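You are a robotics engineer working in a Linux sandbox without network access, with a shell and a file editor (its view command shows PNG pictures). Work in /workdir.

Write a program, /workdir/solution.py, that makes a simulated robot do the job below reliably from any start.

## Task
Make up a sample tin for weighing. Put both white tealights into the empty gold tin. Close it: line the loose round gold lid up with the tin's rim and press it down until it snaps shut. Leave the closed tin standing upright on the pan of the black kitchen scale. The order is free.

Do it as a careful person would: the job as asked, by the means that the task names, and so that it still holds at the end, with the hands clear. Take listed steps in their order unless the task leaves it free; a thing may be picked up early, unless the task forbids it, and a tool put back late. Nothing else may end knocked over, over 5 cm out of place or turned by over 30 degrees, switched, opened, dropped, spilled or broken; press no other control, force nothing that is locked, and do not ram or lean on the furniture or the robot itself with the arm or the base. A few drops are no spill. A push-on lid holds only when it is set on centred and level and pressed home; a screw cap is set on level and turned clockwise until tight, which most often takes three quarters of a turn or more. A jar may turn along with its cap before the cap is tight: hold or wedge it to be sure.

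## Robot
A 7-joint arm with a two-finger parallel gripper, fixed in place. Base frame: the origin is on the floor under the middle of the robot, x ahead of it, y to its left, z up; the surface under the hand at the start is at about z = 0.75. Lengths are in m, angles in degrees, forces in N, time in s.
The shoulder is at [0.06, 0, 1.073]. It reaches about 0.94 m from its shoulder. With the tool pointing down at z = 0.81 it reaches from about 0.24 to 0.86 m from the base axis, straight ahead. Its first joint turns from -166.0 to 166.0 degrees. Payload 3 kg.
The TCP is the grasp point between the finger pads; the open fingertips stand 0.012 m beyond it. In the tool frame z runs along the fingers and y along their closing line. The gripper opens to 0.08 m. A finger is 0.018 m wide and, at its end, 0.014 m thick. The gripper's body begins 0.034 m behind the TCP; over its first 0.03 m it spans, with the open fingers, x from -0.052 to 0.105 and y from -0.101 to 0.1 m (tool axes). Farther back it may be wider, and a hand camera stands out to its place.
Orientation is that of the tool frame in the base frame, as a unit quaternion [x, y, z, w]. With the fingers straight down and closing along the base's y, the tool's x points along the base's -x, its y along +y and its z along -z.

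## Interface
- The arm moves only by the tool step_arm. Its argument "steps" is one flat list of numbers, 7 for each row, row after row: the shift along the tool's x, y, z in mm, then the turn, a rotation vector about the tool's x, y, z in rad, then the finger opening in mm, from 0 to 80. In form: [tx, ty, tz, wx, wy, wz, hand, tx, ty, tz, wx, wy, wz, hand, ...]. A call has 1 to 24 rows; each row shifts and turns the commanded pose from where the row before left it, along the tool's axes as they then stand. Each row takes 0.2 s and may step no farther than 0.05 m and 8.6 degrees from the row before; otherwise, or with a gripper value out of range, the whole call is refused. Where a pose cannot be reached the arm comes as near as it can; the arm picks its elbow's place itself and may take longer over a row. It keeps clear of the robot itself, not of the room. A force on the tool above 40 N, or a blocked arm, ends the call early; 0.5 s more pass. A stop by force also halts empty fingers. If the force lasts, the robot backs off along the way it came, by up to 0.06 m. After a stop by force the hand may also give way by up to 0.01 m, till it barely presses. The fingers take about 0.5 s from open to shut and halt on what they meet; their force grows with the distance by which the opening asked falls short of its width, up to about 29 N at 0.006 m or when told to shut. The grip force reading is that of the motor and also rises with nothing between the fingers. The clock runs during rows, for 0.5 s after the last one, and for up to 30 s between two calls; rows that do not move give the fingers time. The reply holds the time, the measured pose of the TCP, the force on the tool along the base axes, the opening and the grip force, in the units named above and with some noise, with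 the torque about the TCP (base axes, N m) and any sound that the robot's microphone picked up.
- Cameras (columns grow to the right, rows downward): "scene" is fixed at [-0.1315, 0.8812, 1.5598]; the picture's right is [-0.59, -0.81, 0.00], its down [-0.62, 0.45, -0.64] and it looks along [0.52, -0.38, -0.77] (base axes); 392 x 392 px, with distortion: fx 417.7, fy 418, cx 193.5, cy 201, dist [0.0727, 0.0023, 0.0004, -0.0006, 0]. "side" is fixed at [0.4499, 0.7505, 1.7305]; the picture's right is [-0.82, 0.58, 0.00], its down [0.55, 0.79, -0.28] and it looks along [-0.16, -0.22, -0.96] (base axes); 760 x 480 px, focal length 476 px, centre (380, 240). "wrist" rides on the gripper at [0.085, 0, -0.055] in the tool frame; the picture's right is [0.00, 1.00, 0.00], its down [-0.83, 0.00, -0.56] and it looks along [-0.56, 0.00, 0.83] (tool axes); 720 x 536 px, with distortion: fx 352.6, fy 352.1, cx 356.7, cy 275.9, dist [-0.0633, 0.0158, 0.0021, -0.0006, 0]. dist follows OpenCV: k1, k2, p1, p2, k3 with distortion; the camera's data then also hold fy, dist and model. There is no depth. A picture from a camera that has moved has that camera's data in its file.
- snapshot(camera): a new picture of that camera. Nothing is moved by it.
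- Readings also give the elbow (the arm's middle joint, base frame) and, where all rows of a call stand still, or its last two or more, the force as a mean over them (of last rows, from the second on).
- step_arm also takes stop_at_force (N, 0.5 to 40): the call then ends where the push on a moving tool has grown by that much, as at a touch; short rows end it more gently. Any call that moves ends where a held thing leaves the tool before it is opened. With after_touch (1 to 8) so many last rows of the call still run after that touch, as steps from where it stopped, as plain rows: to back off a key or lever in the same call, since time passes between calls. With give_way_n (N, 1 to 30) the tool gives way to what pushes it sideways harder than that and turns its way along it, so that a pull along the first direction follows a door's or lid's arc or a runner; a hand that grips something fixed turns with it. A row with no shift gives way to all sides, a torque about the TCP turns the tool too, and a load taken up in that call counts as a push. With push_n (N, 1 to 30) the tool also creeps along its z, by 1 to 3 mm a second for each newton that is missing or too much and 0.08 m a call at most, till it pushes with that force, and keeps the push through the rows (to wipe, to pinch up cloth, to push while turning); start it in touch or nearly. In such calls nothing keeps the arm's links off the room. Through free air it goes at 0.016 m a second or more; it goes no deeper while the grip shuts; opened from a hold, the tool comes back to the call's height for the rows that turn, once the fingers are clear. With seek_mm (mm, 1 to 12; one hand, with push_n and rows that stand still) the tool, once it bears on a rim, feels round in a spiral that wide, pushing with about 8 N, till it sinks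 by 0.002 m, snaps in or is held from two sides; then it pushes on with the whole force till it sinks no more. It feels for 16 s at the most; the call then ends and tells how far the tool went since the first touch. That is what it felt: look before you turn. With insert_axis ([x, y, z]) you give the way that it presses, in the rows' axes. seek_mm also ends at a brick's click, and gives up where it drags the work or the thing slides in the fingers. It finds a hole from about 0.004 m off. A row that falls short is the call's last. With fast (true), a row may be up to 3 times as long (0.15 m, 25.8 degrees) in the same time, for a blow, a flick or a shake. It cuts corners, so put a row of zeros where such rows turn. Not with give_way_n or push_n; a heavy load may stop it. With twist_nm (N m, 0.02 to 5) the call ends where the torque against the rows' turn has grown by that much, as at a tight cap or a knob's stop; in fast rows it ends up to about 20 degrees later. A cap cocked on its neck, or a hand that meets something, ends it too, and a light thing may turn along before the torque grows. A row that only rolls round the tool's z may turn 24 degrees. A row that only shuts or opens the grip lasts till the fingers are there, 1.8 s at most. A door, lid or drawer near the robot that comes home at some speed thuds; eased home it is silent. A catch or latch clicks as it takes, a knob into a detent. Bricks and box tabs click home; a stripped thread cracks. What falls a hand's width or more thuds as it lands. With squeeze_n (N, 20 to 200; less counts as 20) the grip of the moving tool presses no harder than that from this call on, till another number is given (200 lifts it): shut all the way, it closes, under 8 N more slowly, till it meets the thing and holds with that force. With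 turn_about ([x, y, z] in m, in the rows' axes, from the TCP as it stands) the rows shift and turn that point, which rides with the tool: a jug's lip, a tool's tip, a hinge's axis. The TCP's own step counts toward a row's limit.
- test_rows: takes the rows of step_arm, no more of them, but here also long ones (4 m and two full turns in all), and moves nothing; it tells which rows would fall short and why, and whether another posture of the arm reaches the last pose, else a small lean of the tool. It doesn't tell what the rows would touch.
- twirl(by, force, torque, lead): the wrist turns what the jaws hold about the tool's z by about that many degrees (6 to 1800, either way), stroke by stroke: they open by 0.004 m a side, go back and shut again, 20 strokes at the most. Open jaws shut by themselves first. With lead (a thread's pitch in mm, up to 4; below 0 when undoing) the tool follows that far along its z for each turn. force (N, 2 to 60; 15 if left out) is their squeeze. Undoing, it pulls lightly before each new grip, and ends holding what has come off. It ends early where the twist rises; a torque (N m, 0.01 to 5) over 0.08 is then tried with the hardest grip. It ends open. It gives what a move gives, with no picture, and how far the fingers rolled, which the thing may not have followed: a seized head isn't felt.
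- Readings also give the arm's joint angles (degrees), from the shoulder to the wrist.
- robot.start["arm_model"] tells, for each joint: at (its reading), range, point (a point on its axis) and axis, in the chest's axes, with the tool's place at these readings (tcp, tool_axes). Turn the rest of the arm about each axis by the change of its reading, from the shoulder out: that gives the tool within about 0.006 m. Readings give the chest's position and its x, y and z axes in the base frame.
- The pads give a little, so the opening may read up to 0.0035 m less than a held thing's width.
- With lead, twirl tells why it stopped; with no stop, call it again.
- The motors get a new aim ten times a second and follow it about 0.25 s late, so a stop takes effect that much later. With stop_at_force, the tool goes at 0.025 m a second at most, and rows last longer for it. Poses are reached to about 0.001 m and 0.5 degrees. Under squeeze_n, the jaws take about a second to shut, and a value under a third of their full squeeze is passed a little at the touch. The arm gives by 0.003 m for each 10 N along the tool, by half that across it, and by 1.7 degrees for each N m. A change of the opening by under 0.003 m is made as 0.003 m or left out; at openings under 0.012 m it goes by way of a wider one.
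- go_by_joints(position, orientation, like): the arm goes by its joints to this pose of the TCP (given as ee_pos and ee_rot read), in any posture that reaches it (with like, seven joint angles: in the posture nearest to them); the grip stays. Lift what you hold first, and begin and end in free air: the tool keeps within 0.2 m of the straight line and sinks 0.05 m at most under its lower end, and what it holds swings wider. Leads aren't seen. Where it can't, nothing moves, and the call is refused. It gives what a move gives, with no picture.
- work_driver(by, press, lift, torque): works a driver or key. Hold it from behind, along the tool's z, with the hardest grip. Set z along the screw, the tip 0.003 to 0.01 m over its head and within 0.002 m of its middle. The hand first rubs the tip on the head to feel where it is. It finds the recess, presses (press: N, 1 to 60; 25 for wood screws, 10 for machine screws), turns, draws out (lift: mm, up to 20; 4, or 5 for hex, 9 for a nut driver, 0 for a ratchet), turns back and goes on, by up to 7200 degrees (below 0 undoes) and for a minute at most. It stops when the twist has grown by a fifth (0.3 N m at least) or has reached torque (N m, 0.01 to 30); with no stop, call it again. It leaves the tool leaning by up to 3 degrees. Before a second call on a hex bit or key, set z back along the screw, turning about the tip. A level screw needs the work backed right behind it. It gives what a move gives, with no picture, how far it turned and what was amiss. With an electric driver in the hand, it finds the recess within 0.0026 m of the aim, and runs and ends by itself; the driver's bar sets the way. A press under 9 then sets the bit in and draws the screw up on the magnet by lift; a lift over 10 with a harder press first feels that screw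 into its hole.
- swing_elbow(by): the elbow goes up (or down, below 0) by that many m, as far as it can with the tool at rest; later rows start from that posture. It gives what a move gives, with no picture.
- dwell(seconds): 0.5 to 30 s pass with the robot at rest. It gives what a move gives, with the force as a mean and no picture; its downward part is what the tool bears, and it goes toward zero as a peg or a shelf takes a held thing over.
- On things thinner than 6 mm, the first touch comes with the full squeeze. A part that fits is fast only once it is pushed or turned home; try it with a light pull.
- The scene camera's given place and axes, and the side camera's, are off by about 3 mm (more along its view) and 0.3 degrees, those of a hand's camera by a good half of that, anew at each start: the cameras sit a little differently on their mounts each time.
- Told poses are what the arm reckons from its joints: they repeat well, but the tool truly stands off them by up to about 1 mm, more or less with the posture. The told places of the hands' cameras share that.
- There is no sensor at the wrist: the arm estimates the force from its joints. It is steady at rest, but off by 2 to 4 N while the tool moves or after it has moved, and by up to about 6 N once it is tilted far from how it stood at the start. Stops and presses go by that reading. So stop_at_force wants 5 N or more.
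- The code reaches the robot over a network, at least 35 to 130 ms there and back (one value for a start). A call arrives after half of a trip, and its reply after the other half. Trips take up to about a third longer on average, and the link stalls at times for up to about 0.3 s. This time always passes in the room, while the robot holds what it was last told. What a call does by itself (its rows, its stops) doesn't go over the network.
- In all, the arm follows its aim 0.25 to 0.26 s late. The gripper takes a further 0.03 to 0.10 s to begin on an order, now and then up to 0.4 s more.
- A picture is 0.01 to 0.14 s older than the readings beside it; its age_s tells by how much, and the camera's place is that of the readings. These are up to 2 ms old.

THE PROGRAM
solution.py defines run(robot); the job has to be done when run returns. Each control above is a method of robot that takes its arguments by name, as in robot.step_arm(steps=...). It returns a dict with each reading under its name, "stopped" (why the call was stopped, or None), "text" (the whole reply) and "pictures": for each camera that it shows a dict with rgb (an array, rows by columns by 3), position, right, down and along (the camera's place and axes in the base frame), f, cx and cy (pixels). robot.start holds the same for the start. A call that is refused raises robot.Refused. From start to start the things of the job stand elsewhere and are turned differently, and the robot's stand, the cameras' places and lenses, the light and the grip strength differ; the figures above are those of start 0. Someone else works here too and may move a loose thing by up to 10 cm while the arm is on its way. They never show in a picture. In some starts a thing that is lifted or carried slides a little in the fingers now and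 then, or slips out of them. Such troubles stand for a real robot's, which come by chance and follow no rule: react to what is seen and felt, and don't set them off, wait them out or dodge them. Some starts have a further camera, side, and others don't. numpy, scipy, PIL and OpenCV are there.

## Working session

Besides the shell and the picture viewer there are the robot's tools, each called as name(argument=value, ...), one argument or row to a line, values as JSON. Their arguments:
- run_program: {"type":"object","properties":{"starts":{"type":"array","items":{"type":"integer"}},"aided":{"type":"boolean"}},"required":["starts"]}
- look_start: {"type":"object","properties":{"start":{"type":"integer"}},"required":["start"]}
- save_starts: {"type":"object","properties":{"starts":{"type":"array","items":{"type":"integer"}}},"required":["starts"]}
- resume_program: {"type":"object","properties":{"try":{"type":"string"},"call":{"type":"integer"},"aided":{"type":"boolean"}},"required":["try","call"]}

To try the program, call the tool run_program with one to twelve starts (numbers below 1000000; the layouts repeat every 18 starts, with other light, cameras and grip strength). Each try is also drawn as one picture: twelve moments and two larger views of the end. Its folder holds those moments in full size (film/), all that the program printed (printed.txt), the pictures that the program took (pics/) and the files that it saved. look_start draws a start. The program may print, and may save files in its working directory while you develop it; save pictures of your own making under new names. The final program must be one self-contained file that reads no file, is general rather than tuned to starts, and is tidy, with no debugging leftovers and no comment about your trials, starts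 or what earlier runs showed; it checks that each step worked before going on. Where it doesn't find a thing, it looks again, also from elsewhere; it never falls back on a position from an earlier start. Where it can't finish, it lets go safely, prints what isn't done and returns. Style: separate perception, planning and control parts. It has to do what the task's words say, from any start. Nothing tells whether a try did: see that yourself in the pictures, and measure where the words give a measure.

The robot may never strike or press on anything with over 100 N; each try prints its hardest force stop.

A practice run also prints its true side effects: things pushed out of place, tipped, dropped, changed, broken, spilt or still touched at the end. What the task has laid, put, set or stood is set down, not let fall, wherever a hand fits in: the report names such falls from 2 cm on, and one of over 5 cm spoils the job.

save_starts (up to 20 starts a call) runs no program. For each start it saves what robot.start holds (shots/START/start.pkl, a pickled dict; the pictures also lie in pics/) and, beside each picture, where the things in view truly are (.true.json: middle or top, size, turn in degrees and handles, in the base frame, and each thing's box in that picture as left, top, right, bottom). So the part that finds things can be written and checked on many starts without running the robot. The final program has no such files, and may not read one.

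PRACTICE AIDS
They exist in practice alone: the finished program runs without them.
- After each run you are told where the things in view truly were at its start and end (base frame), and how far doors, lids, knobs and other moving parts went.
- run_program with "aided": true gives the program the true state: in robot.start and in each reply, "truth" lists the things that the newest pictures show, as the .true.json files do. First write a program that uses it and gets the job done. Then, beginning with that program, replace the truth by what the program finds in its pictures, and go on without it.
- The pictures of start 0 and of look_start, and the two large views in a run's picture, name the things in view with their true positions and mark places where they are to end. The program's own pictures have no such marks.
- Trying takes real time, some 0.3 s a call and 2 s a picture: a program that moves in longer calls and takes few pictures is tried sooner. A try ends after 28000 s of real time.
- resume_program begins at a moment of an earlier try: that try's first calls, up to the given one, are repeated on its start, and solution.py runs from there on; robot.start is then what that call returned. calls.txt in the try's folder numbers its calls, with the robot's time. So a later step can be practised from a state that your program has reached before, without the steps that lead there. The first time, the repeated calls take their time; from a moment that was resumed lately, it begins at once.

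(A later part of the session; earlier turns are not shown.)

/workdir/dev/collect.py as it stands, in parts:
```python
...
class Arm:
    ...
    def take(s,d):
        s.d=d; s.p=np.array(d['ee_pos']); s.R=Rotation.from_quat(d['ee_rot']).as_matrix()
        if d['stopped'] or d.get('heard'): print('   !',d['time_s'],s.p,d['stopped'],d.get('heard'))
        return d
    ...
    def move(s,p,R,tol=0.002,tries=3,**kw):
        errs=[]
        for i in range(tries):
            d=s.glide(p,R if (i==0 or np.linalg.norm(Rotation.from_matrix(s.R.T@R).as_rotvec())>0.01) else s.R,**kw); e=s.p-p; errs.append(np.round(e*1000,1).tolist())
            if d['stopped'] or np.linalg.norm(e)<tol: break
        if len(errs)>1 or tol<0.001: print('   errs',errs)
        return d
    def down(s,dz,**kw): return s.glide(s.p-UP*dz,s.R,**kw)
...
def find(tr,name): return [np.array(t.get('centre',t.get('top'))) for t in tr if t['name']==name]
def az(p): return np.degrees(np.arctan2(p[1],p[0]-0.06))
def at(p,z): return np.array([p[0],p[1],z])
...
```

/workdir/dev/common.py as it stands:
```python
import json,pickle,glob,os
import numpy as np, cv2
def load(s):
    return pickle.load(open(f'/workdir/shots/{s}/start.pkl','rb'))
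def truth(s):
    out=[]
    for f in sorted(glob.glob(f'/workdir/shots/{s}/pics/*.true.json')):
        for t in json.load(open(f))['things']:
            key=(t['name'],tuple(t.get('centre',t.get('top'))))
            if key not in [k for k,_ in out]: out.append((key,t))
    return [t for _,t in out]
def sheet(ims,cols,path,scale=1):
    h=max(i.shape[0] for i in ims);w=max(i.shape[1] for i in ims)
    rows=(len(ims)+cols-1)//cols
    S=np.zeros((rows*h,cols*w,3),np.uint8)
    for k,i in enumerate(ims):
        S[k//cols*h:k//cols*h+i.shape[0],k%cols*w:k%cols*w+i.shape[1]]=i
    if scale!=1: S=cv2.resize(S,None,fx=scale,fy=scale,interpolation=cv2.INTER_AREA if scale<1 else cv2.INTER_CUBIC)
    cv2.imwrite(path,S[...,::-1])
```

View /workdir/dev/a.png

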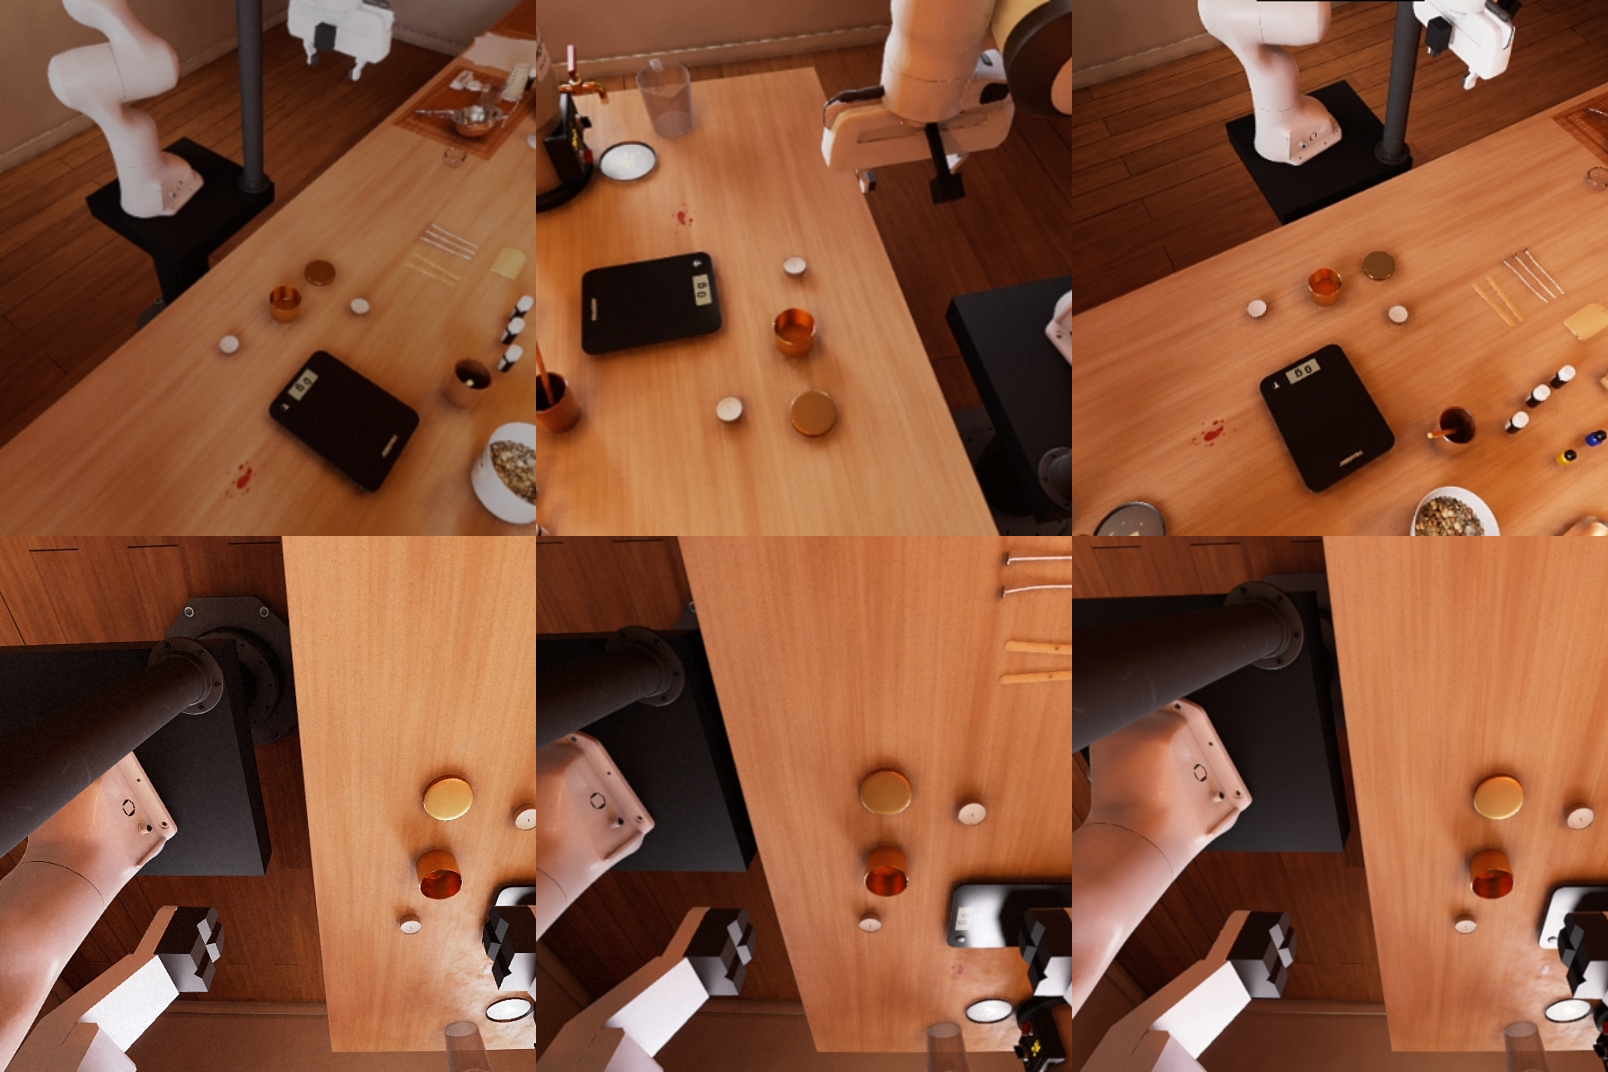

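```bash
cd /workdir/dev; python3 - <<'E'
from common import *
def ray(p,u,v):
    K=np.array([[p['f'],0,p['cx']],[0,p.get('fy',p['f']),p['cy']],[0,0,1]])
    x,y=cv2.undistortPoints(np.array([[[u,v]]],float),K,p.get('dist')).ravel()
    return p['position'],x*p['right']+y*p['down']+p['along']
def hit(p,u,v,z):
    o,d=ray(p,u,v); return (o+d*(z-o[2])/d[2]).round(3)
k=392/536
print(hit(load(3)['pictures']['scene'],254*k,185*k,0.75),hit(load(3)['pictures']['wrist'],185,140,0.75))
print(hit(load(2)['pictures']['scene'],(1392-1072)*k,152*k,0.75),hit(load(2)['pictures']['wrist'],1263-1072,625-536,0.75))
print(hit(load(16)['pictures']['wrist'],642-536,664-536,0.75))
print(hit(load(17)['pictures']['scene'],(1311-1098)/1.4,(1245-1098)/1.4,0.75))
print(hit(load(4)['pictures']['scene'],(655-549)/1.4,(780-549)/1.4,0.75))
print(hit(load(5)['pictures']['scene'],(1238-1098)/1.4,(783-549)/1.4,0.75))
ims=[load(s)['pictures']['side']['rgb'] for s in (3,15,5)]+[cv2.imread('../runs/007_start3/film/11_145s.png')[...,::-1]]
sheet(ims,2,'a.png')
print(load(3)['arm_model'])
E
```

```text
[-0.152  0.181  0.75 ] [-0.166  0.171  0.75 ]
[-0.161  0.169  0.75 ] [-0.168  0.173  0.75 ]
[-0.17   0.169  0.75 ]
[-0.156  0.176  0.75 ]
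[-0.138  0.174  0.75 ]
[-0.154  0.182  0.75 ]
{'at': [62.73, -34.93, 50.72, 132.19, 27.49, 73.62, 99.44], 'range': [[-164.0, 164.0], [-99.0, 99.0], [-164.0, 164.0], [6.0, 174.0], [-164.0, 164.0], [-33.0, 179.0], [-209.0, 119.0]], 'point': [[0.06, 0.0, 0.0], [0.06, 0.0, 0.0], [-0.0229, -0.1608, 0.2591], [-0.06, -0.0935, 0.289], [-0.1615, 0.284, 0.2509], [-0.1615, 0.284, 0.2509], [-0.1759, 0.3708, 0.1439]], 'axis': [[0.0, 0.0, 1.0], [-0.8889, 0.4582, 0.0], [-0.2623, -0.509, 0.8198], [-0.8535, -0.2741, -0.4432], [-0.1574, 0.9464, -0.282], [-0.9864, -0.1642, -0.0005], [0.0005, 0.0001, -1.0]], 'slides': [False, False, False, False, False, False, False], 'tcp': [-0.1758, 0.3708, 0.0439], 'tool_axes': [[-1.0, -0.0003, -0.0005], [-0.0003, 1.0, 0.0001], [0.0005, 0.0001, -1.0]]}
```

View /workdir/dev/a.png

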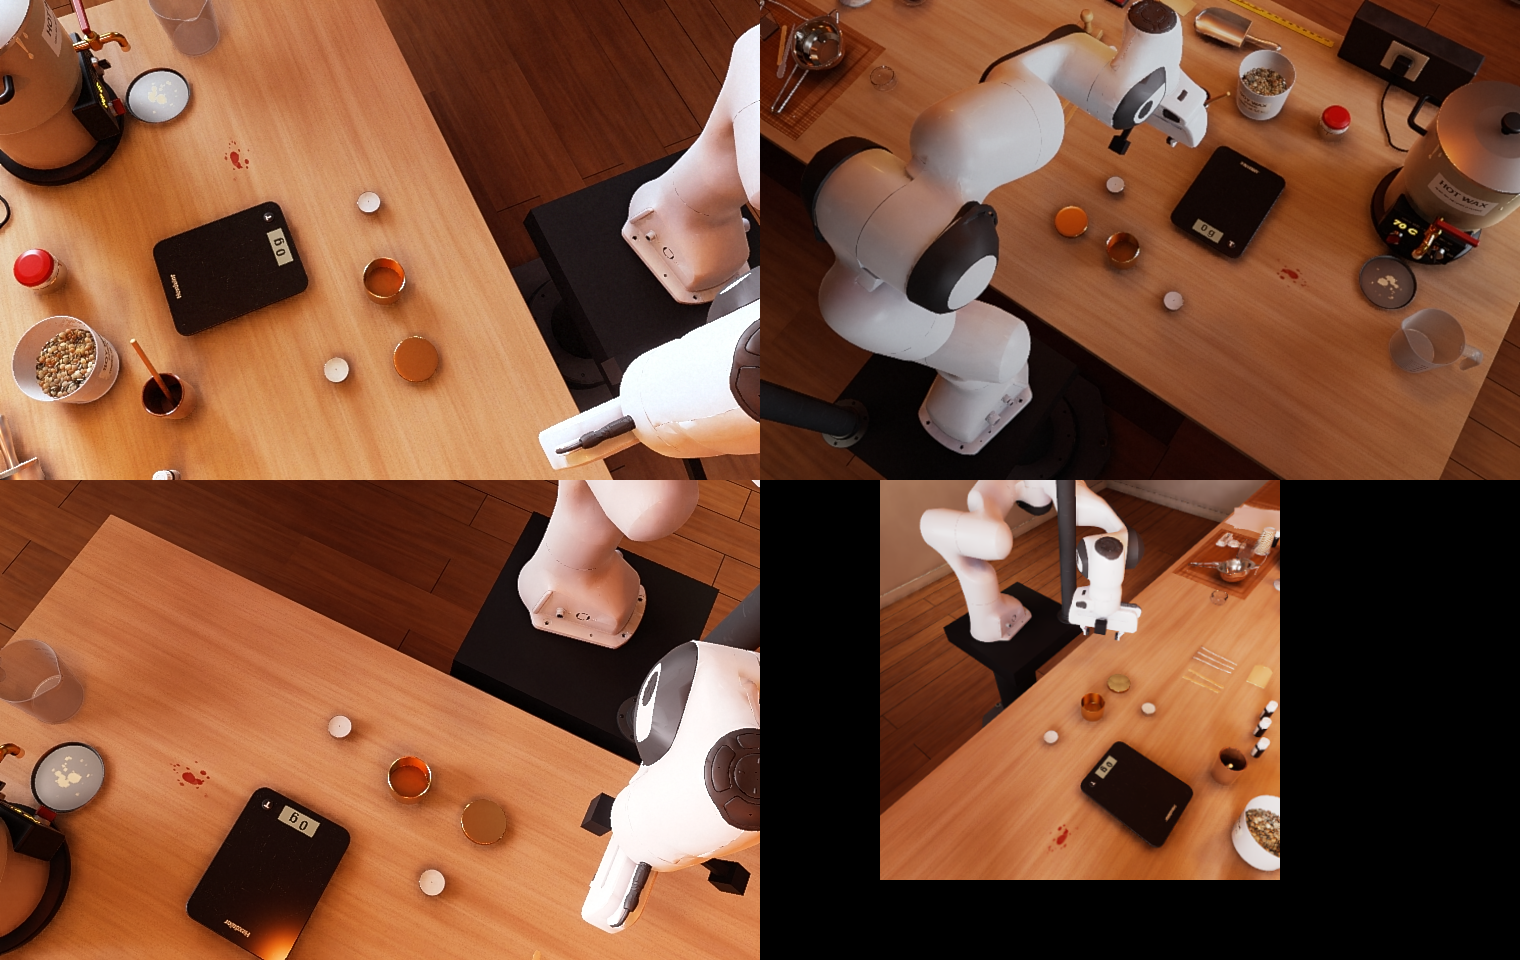

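```bash
cd /workdir/dev; python3 - <<'E'
from common import *
res=[]
for s in range(38):
  for c,p in load(s)['pictures'].items():
    zs=[]
    for z in np.arange(0.8,1.9,0.05):
        q=np.array([-0.165,0.172,z])-p['position']; w=q@p['along']
        if w<0.05: continue
        u=p['cx']+p['f']*(q@p['right'])/w; v=p['cy']+p['f']*(q@p['down'])/w
        if 0<u<p['rgb'].shape[1] and 0<v<p['rgb'].shape[0]: zs.append((round(z,2),int(u),int(v)))
    if zs: res.append((zs[-1][0],s,c,zs))
res.sort(reverse=True)
ims=[]
for z,s,c,zs in res[:4]:
    print(z,s,c); im=load(s)['pictures'][c]['rgb'].copy()
    for z,u,v in zs[::2]: cv2.circle(im,(u,v),2,(0,255,0),-1); cv2.putText(im,str(z),(u+5,v),0,0.4,(0,255,0))
    ims.append(im)
sheet(ims,2,'a.png')
E
cd ..; cat > solution.py <<'E'
import numpy as np
from scipy.spatial.transform import Rotation
def attitude(yaw, lean=0.0):
    return Rotation.from_euler('ZY', [yaw, -lean], degrees=True).as_matrix() @ np.diag([-1., 1, -1])
def run(robot):
    for up in (0,30,60,100,150,200,300):
        for out in (0,100):
            print(up,out,robot.test_rows(steps=[0,0,-up,0,0,0,80, 0,out,0,0,0,0,80, -300,0,0,0,0,0,80])['text'][:130])
    y=75
    p=[0.06+0.42*np.cos(np.radians(y)),0.42*np.sin(np.radians(y)),1.08]
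    try:
        d=robot.go_by_joints(position=[float(v) for v in p],orientation=[float(v) for v in Rotation.from_matrix(attitude(y,-8)).as_quat()],like=[y,-18,0,135,0,71,0])
        print(d['time_s'],d['ee_pos'],d['joint angles'],d['stopped'])
    except robot.Refused as e: print('REFUSED',e)
E
```

```text
1.35 21 side
1.2 22 scene
1.2 5 scene
1.15 32 scene
```

View /workdir/dev/a.png

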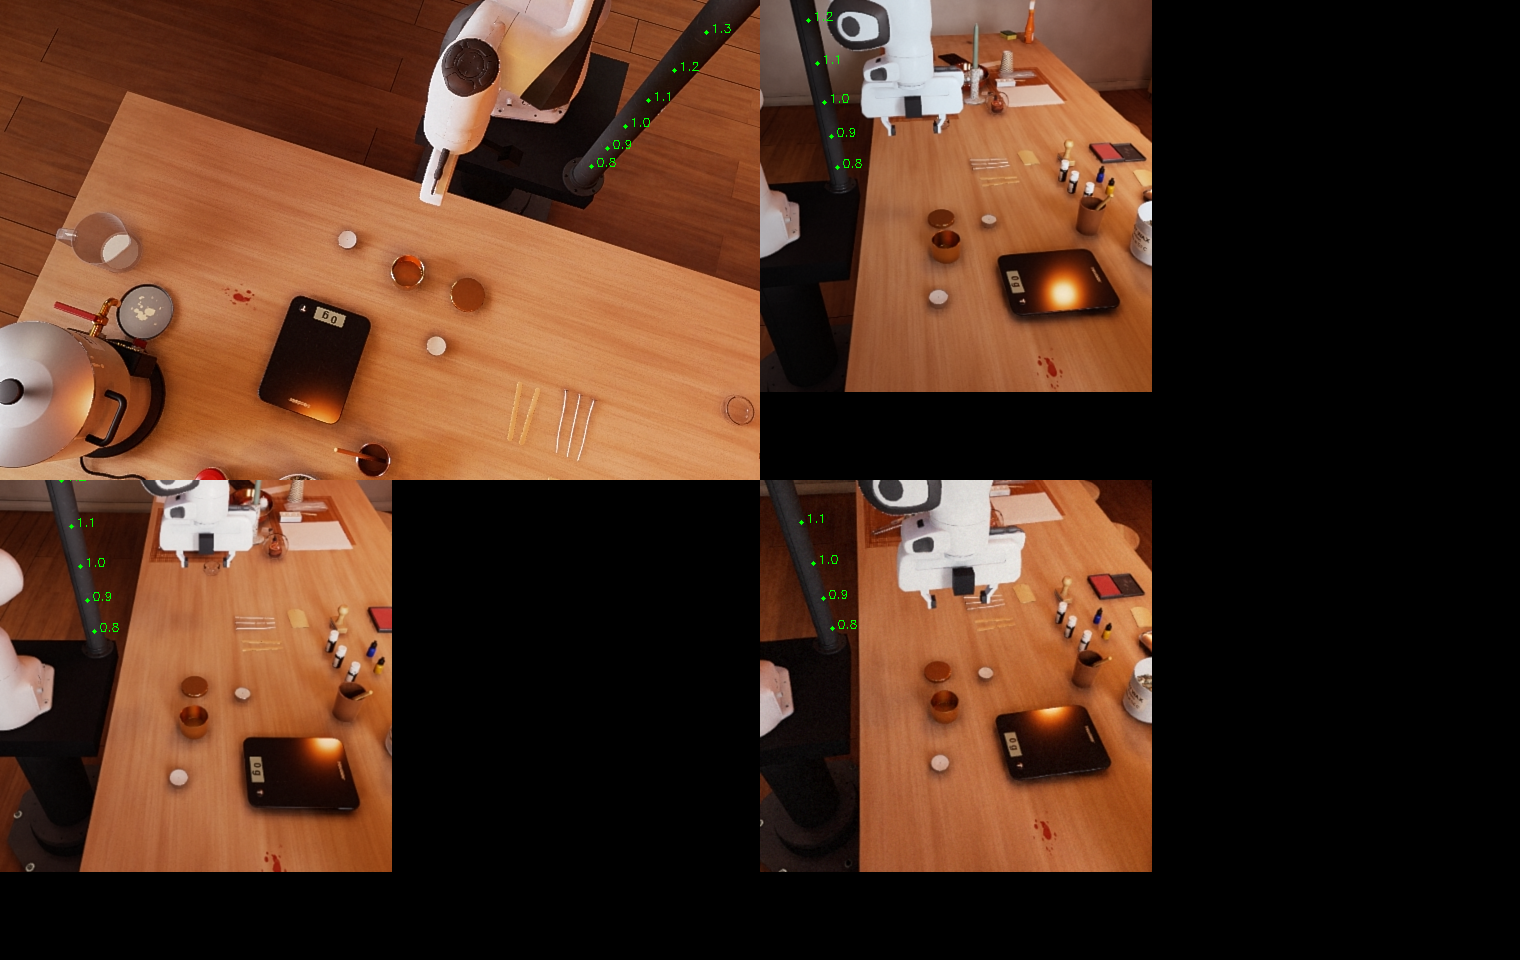

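run_program(
  starts=[3,2],
  aided=true,
)

```text
start 3: the program ran to its end; ended at 1 s after 15 calls; force stops 0; side effects: none; picture: runs/008_start3/film.png
truly, at the start (base frame, m): tealight middle [0.27, 0.47, 0.758], turned 0.0 degrees; candle tin middle [0.13, 0.5, 0.773], turned 0.0 degrees; tealight middle [0.03, 0.62, 0.758], turned 0.0 degrees; kitchen scale pan top [0.25, 0.738, 0.768], turned 0.0 degrees; tin lid middle [0.0, 0.5, 0.755], turned 0.0 degrees
truly, at the end (base frame, m): tealight middle [0.27, 0.47, 0.758], turned 0.0 degrees; candle tin middle [0.13, 0.5, 0.773], turned 0.0 degrees; tealight middle [0.03, 0.62, 0.758], turned 0.0 degrees; kitchen scale pan top [0.25, 0.738, 0.768], turned 0.0 degrees; tin lid middle [0.0, 0.5, 0.755], turned 0.0 degrees
0 0 would fall short: row 3 (row 3: the arm would meet the robot's body; short by 0.189 m and 0.0 degrees; another posture of the arm 
0 100 would fall short: row 3 (row 3: the arm would meet the robot's body; short by 0.103 m and 0.0 degrees; another posture of the arm 
30 0 would fall short: row 3 (row 3: the arm would meet the robot's body; short by 0.19 m and 0.0 degrees; another posture of the arm r
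30 100 would fall short: row 3 (row 3: the arm would meet the robot's body; short by 0.128 m and 0.0 degrees; another posture of the arm 
60 0 would fall short: row 3 (row 3: the arm would meet the robot's body; short by 0.2 m and 0.0 degrees; another posture of the arm re
60 100 would fall short: row 3 (row 3: the arm would meet the robot's body; short by 0.145 m and 0.0 degrees; another posture of the arm 
100 0 would fall short: row 3 (row 3: the arm would meet the robot's body; short by 0.21 m and 0.0 degrees; another posture of the arm r
100 100 would fall short: row 3 (row 3: the arm would meet the robot's body; short by 0.176 m and 0.0 degrees; another posture of the arm 
150 0 would fall short: row 1, 2, 3 (row 1: the arm would meet the robot's body; short by 0.038 m and 0.0 degrees; another posture of th
150 100 would fall short: row 1, 3 (row 1: the arm would meet the robot's body; short by 0.038 m and 0.0 degrees; another posture of the a
200 0 would fall short: row 1, 2, 3 (row 1: the arm would meet the robot's body; short by 0.088 m and 0.0 degrees; another posture of th
200 100 would fall short: row 1, 2, 3 (row 1: the arm would meet the robot's body; short by 0.088 m and 0.0 degrees; another posture of th
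300 0 would fall short: row 1, 2, 3 (row 1: the arm would meet the robot's body; short by 0.188 m and 0.0 degrees; another posture of th
300 100 would fall short: row 1, 2, 3 (row 1: the arm would meet the robot's body; short by 0.188 m and 0.0 degrees; another posture of th
REFUSED it found no way there; nothing moved

start 2: the program ran to its end; ended at 1 s after 15 calls; force stops 0; side effects: none; picture: runs/008_start2/film.png
truly, at the start (base frame, m): tealight middle [0.32, 0.42, 0.758], turned 0.0 degrees; candle tin middle [0.18, 0.45, 0.773], turned 0.0 degrees; tealight middle [0.08, 0.57, 0.758], turned 0.0 degrees; kitchen scale pan top [0.3, 0.688, 0.768], turned 0.0 degrees; tin lid middle [0.05, 0.45, 0.755], turned 0.0 degrees
truly, at the end (base frame, m): tealight middle [0.32, 0.42, 0.758], turned 0.0 degrees; candle tin middle [0.18, 0.45, 0.773], turned 0.0 degrees; tealight middle [0.08, 0.57, 0.758], turned 0.0 degrees; kitchen scale pan top [0.3, 0.688, 0.768], turned 0.0 degrees; tin lid middle [0.05, 0.45, 0.755], turned 0.0 degrees
0 0 would fall short: row 3 (row 3: the arm would meet the robot's body; short by 0.228 m and 0.0 degrees; another posture of the arm 
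0 100 would fall short: row 3 (row 3: the arm would meet the robot's body; short by 0.228 m and 0.0 degrees; another posture of the arm 
30 0 would fall short: row 3 (row 3: the arm would meet the robot's body; short by 0.23 m and 0.0 degrees; another posture of the arm r
30 100 would fall short: row 3 (row 3: the arm would meet the robot's body; short by 0.24 m and 0.0 degrees; another posture of the arm r
60 0 would fall short: row 3 (row 3: the arm would meet the robot's body; short by 0.24 m and 0.0 degrees; another posture of the arm r
60 100 would fall short: row 3 (row 3: the arm would meet the robot's body; short by 0.25 m and 0.0 degrees; another posture of the arm r
100 0 would fall short: row 3 (row 3: the arm would meet the robot's body; short by 0.248 m and 0.0 degrees; another posture of the arm 
100 100 would fall short: row 3 (row 3: the arm would meet the robot's body; short by 0.278 m and 0.0 degrees; another posture of the arm 
150 0 would fall short: row 1, 2, 3 (row 1: the arm would meet the robot's body; short by 0.02 m and 0.0 degrees; another posture of the
150 100 would fall short: row 1, 3 (row 1: the arm would meet the robot's body; short by 0.02 m and 0.0 degrees; another posture of the ar
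200 0 would fall short: row 1, 2, 3 (row 1: the arm would meet the robot's body; short by 0.07 m and 0.0 degrees; another posture of the
200 100 would fall short: row 1, 2, 3 (row 1: the arm would meet the robot's body; short by 0.07 m and 0.0 degrees; another posture of the
300 0 would fall short: row 1, 2, 3 (row 1: the arm would meet the robot's body; short by 0.17 m and 0.0 degrees; another posture of the
300 100 would fall short: row 1, 2, 3 (row 1: the arm would meet the robot's body; short by 0.17 m and 0.0 degrees; another posture of the
REFUSED it found no way there; nothing moved
```

```bash
cd /workdir; sed '/^def run/,$d' dev/collect.py > dev/base2.py; cp dev/base2.py solution.py; cat >> solution.py <<'E'
def polar(az,r,z): return np.array([0.06+r*np.cos(np.radians(az)),r*np.sin(np.radians(az)),z])
def run(robot):
    a=Arm(robot)
    if robot.start['time_s']>1: return hook(robot,a)
    def gbj(p,R,like):
        try:
            d=a.take(robot.go_by_joints(position=[float(v) for v in p],orientation=[float(v) for v in Rotation.from_matrix(R).as_quat()],**({'like':like} if like else {})))
            print('ok',d['time_s'],d['ee_pos'],d['joint angles'],d['stopped']); return True
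        except robot.Refused as e: print('REFUSED',p,like,e); return False
    def test(ws):
        p,R=a.p,a.R; rows=[]
        for q,S in ws:
            rows+=[*(R.T@(q-p)*1000),*Rotation.from_matrix(R.T@S).as_rotvec(),80]; p,R=q,S
        return robot.test_rows(steps=[float(v) for v in rows])['text'][:110]
    z0=a.p[2]
    for r,z in ((0.15,1.2),(0.12,1.2),(0.15,1.26),(0.10,1.26),(0.18,1.15)):
        ws=[(polar(140,0.47,z0),attitude(40)),(polar(160,0.47,z0),attitude(100)),(polar(180,0.42,z0),attitude(160)),(polar(190,0.28,(z+z0)/2),attitude(190))]+[(polar(y,r,z),attitude(y)) for y in (190,165,140,115,90,75)]+[(polar(75,0.42,1.08),attitude(75))]
        print(r,z,test(ws))
    for az_,r,z in ((150,0.13,1.22),(180,0.13,1.22),(180,0.2,1.2)):
        if gbj(polar(az_,r,z),attitude(az_),[min(az_,160),-65,0,140,0,100,0]): break
    gbj(polar(75,0.42,1.08),attitude(75,-8),[75,-18,0,135,0,71,0])
def hook(robot,a):
    a.opening=0
    rng=np.random.default_rng(0)
    for off in [(0,0),(0,1.5),(1.5,0),(-1.5,0),(0,-1.5),(1.5,1.5),(-1.5,-1.5),(0,2.5),(0,-2.5),(2.5,0),(-2.5,0),(1,-1)]:
        tr=robot.snapshot(camera='scene')['truth']; tin0=find(tr,'candle tin')[0]
        yaw=az(tin0)+rng.uniform(-20,20); R0=attitude(yaw); f=-R0[:,0]; tin=tin0+(f*off[0]+R0[:,1]*off[1])/1000
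        P=np.array([-0.034,0,0.0137])
        def pose(ahead,dz,th):
            R=attitude(yaw,-th); return at(tin,0.796+dz/1000)+f*(0.033+ahead/1000)-R@P,R
        p,R=pose(4,5,10); a.move(p,R,tol=0.0008)
        path=[(4,3,10),(4,1,10),(4,-1,10),(3.5,-2.5,10),(2,-3,10),(0.5,-3,10),(-1,-3.3,10),(-2.5,-3.7,10),(-3.5,-4,8.5),(-4.3,-4,7),(-5,-4,5.5),(-5.7,-4,4),(-6.4,-4,2.7),(-7,-4,1.3),(-7.5,-4,0)]
        rows=[]; p,R=a.p,a.R
        for w in path:
            q,S=pose(*w); rows.append([*(R.T@(q-p)*1000),*Rotation.from_matrix(R.T@S).as_rotvec()]); p,R=q,S
        d=a.rows(rows,stop_at_force=7); s1=d['stopped']
        tr1=robot.snapshot(camera='scene')['truth']
        d=a.down(0.008,step=0.001,stop_at_force=5)
        tr=robot.snapshot(camera='scene')['truth']
        print('RES',off,s1 and s1[:18],a.p[2],'tin0',tin0,[[(x['centre'],x['tilt']) for x in t if x['name'] in('candle tin','tin lid')] for t in (tr1,tr)])
        a.down(-0.025,step=0.005)
E
```

```text
(no output)
```

run_program(
  starts=[3,2],
  aided=true,
)

```text
start 3: the program ran to its end; ended at 7 s after 7 calls; force stops 0; side effects: none; picture: runs/009_start3/film.png
truly, at the start (base frame, m): tealight middle [0.27, 0.47, 0.758], turned 0.0 degrees; candle tin middle [0.13, 0.5, 0.773], turned 0.0 degrees; tealight middle [0.03, 0.62, 0.758], turned 0.0 degrees; kitchen scale pan top [0.25, 0.738, 0.768], turned 0.0 degrees; tin lid middle [0.0, 0.5, 0.755], turned 0.0 degrees
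truly, at the end (base frame, m): tealight middle [0.27, 0.47, 0.758], turned 0.0 degrees; candle tin middle [0.13, 0.5, 0.773], turned 0.0 degrees; tealight middle [0.03, 0.62, 0.758], turned 0.0 degrees; kitchen scale pan top [0.25, 0.738, 0.768], turned 0.0 degrees; tin lid middle [0.0, 0.5, 0.755], turned 0.0 degrees; kitchen scale tare button middle [0.305, 0.634, 0.769], slid to -0.0 (shut 0.0, open 0.002)
truly, parts that move: kitchen scale tare button slides from 0 (shut) to 2 (open) mm: -0 at the start, -0 to -0 on the way, -0 at the end
0.15 1.2 every row is in reach
0.12 1.2 every row is in reach
0.15 1.26 every row is in reach
0.1 1.26 every row is in reach
0.18 1.15 every row is in reach
ok 4.6 [-0.053, 0.0655, 1.2196] [137.5, -78.3, 3.9, 148.2, 4.2, 110.0, -10.5] None
ok 7.2 [0.1697, 0.4054, 1.0796] [73.3, -17.6, 1.4, 134.8, 0.6, 71.0, -0.5] None

start 2: the program ran to its end; ended at 8 s after 7 calls; force stops 0; side effects: none; picture: runs/009_start2/film.png
truly, at the start (base frame, m): tealight middle [0.32, 0.42, 0.758], turned 0.0 degrees; candle tin middle [0.18, 0.45, 0.773], turned 0.0 degrees; tealight middle [0.08, 0.57, 0.758], turned 0.0 degrees; kitchen scale pan top [0.3, 0.688, 0.768], turned 0.0 degrees; tin lid middle [0.05, 0.45, 0.755], turned 0.0 degrees
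truly, at the end (base frame, m): tealight middle [0.32, 0.42, 0.758], turned 0.0 degrees; candle tin middle [0.18, 0.45, 0.773], turned 0.0 degrees; tealight middle [0.08, 0.57, 0.758], turned 0.0 degrees; kitchen scale pan top [0.3, 0.688, 0.768], turned 0.0 degrees; tin lid middle [0.05, 0.45, 0.755], turned 0.0 degrees; kitchen scale tare button middle [0.355, 0.584, 0.769], slid to -0.0 (shut 0.0, open 0.002); kitchen scale middle [0.3, 0.67, 0.759], turned 0.0 degrees
truly, parts that move: kitchen scale tare button slides from 0 (shut) to 2 (open) mm: -0 at the start, -0 to -0 on the way, -0 at the end
0.15 1.2 every row is in reach
0.12 1.2 every row is in reach
0.15 1.26 every row is in reach
0.1 1.26 every row is in reach
0.18 1.15 every row is in reach
ok 5.3 [-0.0528, 0.0654, 1.2195] [145.5, -77.9, 1.4, 148.3, 1.5, 109.6, -3.8] None
ok 8.1 [0.1688, 0.4057, 1.0797] [72.8, -17.6, 2.0, 134.8, 0.6, 71.1, -0.5] None
```

resume_program(
  try="003_start0",
  call=54,
  aided=true,
)

```text
start 0: the program ran to its end; ended at 154 s after 91 calls; force stops 0; side effects: tin/cap is still touched; picture: runs/010_start0/film.png
truly, at the start (base frame, m): tealight middle [0.42, 0.52, 0.758], turned 0.0 degrees; candle tin middle [0.28, 0.55, 0.773], turned 0.0 degrees; tealight middle [0.18, 0.67, 0.758], turned 0.0 degrees; kitchen scale pan top [0.4, 0.788, 0.768], turned 0.0 degrees; kitchen scale tare button middle [0.455, 0.684, 0.769], slid to -0.0 (shut 0.0, open 0.002); tin lid middle [0.15, 0.55, 0.755], turned 0.0 degrees
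truly, at the end (base frame, m): tealight middle [0.248, 0.465, 0.762], turned 8.0 degrees; candle tin middle [0.247, 0.464, 0.773], turned 8.0 degrees; tealight middle [0.251, 0.468, 0.779], turned 9.0 degrees; kitchen scale pan top [0.4, 0.788, 0.768], turned 0.0 degrees; tin lid middle [0.247, 0.463, 0.82], turned -20.0 degrees; kitchen scale tare button middle [0.455, 0.684, 0.769], slid to -0.0 (shut 0.0, open 0.002); kitchen scale middle [0.4, 0.77, 0.759], turned 0.0 degrees; wooden wick holder middle [-0.005, 0.74, 0.751], turned 95.0 degrees; wooden wick holder middle [-0.035, 0.74, 0.751], turned 88.0 degrees; short candle wick middle [-0.095, 0.73, 0.756], turned 96.0 degrees; stirring stick middle [0.253, 0.91, 0.829], turned 0.0 degrees; stirrer pot middle [0.23, 0.91, 0.79], turned 0.0 degrees
truly, parts that move: kitchen scale tare button slides from 0 (shut) to 2 (open) mm: -0 at the start, -0 to -0 on the way, -0 at the end
5) None 0.8032 tin0 [0.261 0.517 0.773] [[([0.26, 0.51, 0.773], 0), ([0.259, 0.511, 0.797], 1)], [([0.26, 0.511, 0.773], 0), ([0.26, 0.511, 0.795], 1)]]
   errs [[-0.6, 0.1, -0.1]]
   ! 106.9 [0.2589 0.5015 0.8033] stopped in row 6: the force on the tool changed by as much as was asked; the commanded pose now lies on the row's line, as far along as the tool got None
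RES (-1.5, -1.5) None 0.8033 tin0 [0.26  0.511 0.773] [[([0.259, 0.501, 0.773], 0), ([0.259, 0.501, 0.797], 0)], [([0.259, 0.501, 0.773], 0), ([0.259, 0.502, 0.795], 0)]]
   errs [[0.2, 0.3, 0.9], [-0.0, 0.0, -0.5]]
   ! 116.1 [0.2549 0.4941 0.8033] stopped in row 6: the force on the tool changed by as much as was asked; the commanded pose now lies on the row's line, as far along as the tool got None
RES (0, 2.5) None 0.8033 tin0 [0.259 0.501 0.773] [[([0.255, 0.494, 0.773], 0), ([0.255, 0.494, 0.797], 0)], [([0.255, 0.494, 0.773], 0), ([0.255, 0.494, 0.795], 0)]]
   errs [[0.5, -0.5, -0.3]]
   ! 124.4 [0.2533 0.485  0.8032] stopped in row 6: the force on the tool changed by as much as was asked; the commanded pose now lies on the row's line, as far along as the tool got None
RES (0, -2.5) None 0.8032 tin0 [0.254 0.493 0.773] [[([0.254, 0.485, 0.773], 0), ([0.253, 0.485, 0.798], 0)], [([0.254, 0.485, 0.773], 0), ([0.253, 0.485, 0.795], 0)]]
   errs [[0.7, 0.2, 0.6], [-0.3, 0.8, 0.3], [0.2, -0.9, -0.7]]
   ! 134.5 [0.2534 0.4795 0.8035] stopped in row 5: the force on the tool changed by as much as was asked; the commanded pose now lies on the row's line, as far along as the tool got None
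RES (2.5, 0) None 0.8035 tin0 [0.254 0.485 0.773] [[([0.253, 0.48, 0.773], 0), ([0.253, 0.48, 0.797], 1)], [([0.253, 0.48, 0.773], 0), ([0.254, 0.48, 0.795], 1)]]
   errs [[0.1, 0.0, -0.1]]
   ! 142.8 [0.251  0.4693 0.8032] stopped in row 5: the force on the tool changed by as much as was asked; the commanded pose now lies on the row's line, as far along as the tool got None
RES (-2.5, 0) None 0.8032 tin0 [0.253 0.48  0.773] [[([0.251, 0.47, 0.773], 0), ([0.251, 0.469, 0.797], 0)], [([0.251, 0.47, 0.773], 0), ([0.251, 0.469, 0.795], 0)]]
   errs [[0.0, 0.1, -0.7]]
   ! 151.8 [0.2466 0.4641 0.8034] stopped in row 6: the force on the tool changed by as much as was asked; the commanded pose now lies on the row's line, as far along as the tool got None
RES (1, -1) None 0.8034 tin0 [0.251 0.47  0.773] [[([0.247, 0.464, 0.773], 0), ([0.246, 0.464, 0.798], 0)], [([0.247, 0.464, 0.773], 0), ([0.247, 0.464, 0.795], 0)]]
```

```bash
cd /workdir; grep "RES\|snap" runs/010_start0/printed.txt | head -8
```

```text
RES (0, 0) None 0.8033 tin0 [0.277 0.552 0.773] [[([0.275, 0.545, 0.773], 0), ([0.275, 0.544, 0.797], 0)], [([0.275, 0.544, 0.773], 0), ([0.275, 0.544, 0.795], 0)]]
RES (0, 1.5) None 0.8032 tin0 [0.275 0.544 0.773] [[([0.27, 0.537, 0.773], 0), ([0.27, 0.537, 0.797], 0)], [([0.27, 0.537, 0.773], 0), ([0.27, 0.537, 0.795], 0)]]
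RES (1.5, 0) None 0.8034 tin0 [0.27  0.537 0.773] [[([0.265, 0.531, 0.773], 0), ([0.266, 0.531, 0.797], 0)], [([0.266, 0.532, 0.773], 0), ([0.266, 0.532, 0.795], 0)]]
RES (-1.5, 0) None 0.8032 tin0 [0.266 0.532 0.773] [[([0.261, 0.525, 0.773], 0), ([0.261, 0.525, 0.797], 1)], [([0.261, 0.525, 0.773], 0), ([0.261, 0.525, 0.795], 0)]]
RES (0, -1.5) None 0.8035 tin0 [0.261 0.525 0.773] [[([0.262, 0.517, 0.773], 0), ([0.261, 0.516, 0.797], 0)], [([0.261, 0.517, 0.773], 0), ([0.261, 0.516, 0.795], 0)]]
RES (1.5, 1.5) None 0.8032 tin0 [0.261 0.517 0.773] [[([0.26, 0.51, 0.773], 0), ([0.259, 0.511, 0.797], 1)], [([0.26, 0.511, 0.773], 0), ([0.26, 0.511, 0.795], 1)]]
RES (-1.5, -1.5) None 0.8033 tin0 [0.26  0.511 0.773] [[([0.259, 0.501, 0.773], 0), ([0.259, 0.501, 0.797], 0)], [([0.259, 0.501, 0.773], 0), ([0.259, 0.502, 0.795], 0)]]
RES (0, 2.5) None 0.8033 tin0 [0.259 0.501 0.773] [[([0.255, 0.494, 0.773], 0), ([0.255, 0.494, 0.797], 0)], [([0.255, 0.494, 0.773], 0), ([0.255, 0.494, 0.795], 0)]]
```

```bash
cd /workdir/dev; python3 - <<'E'
from common import *
ims=[]
for s in (17,15,16):
    for n in ('survey','inside','tinheld','scaleheld','final'):
        f=sorted(glob.glob(f'../runs/007_start{s}/*_{n}.pkl'))[0]
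        ims.append(pickle.load(open(f,'rb'))['pic']['rgb'])
sheet(ims,5,'a.png',0.52)
E
```

```text
(no output)
```

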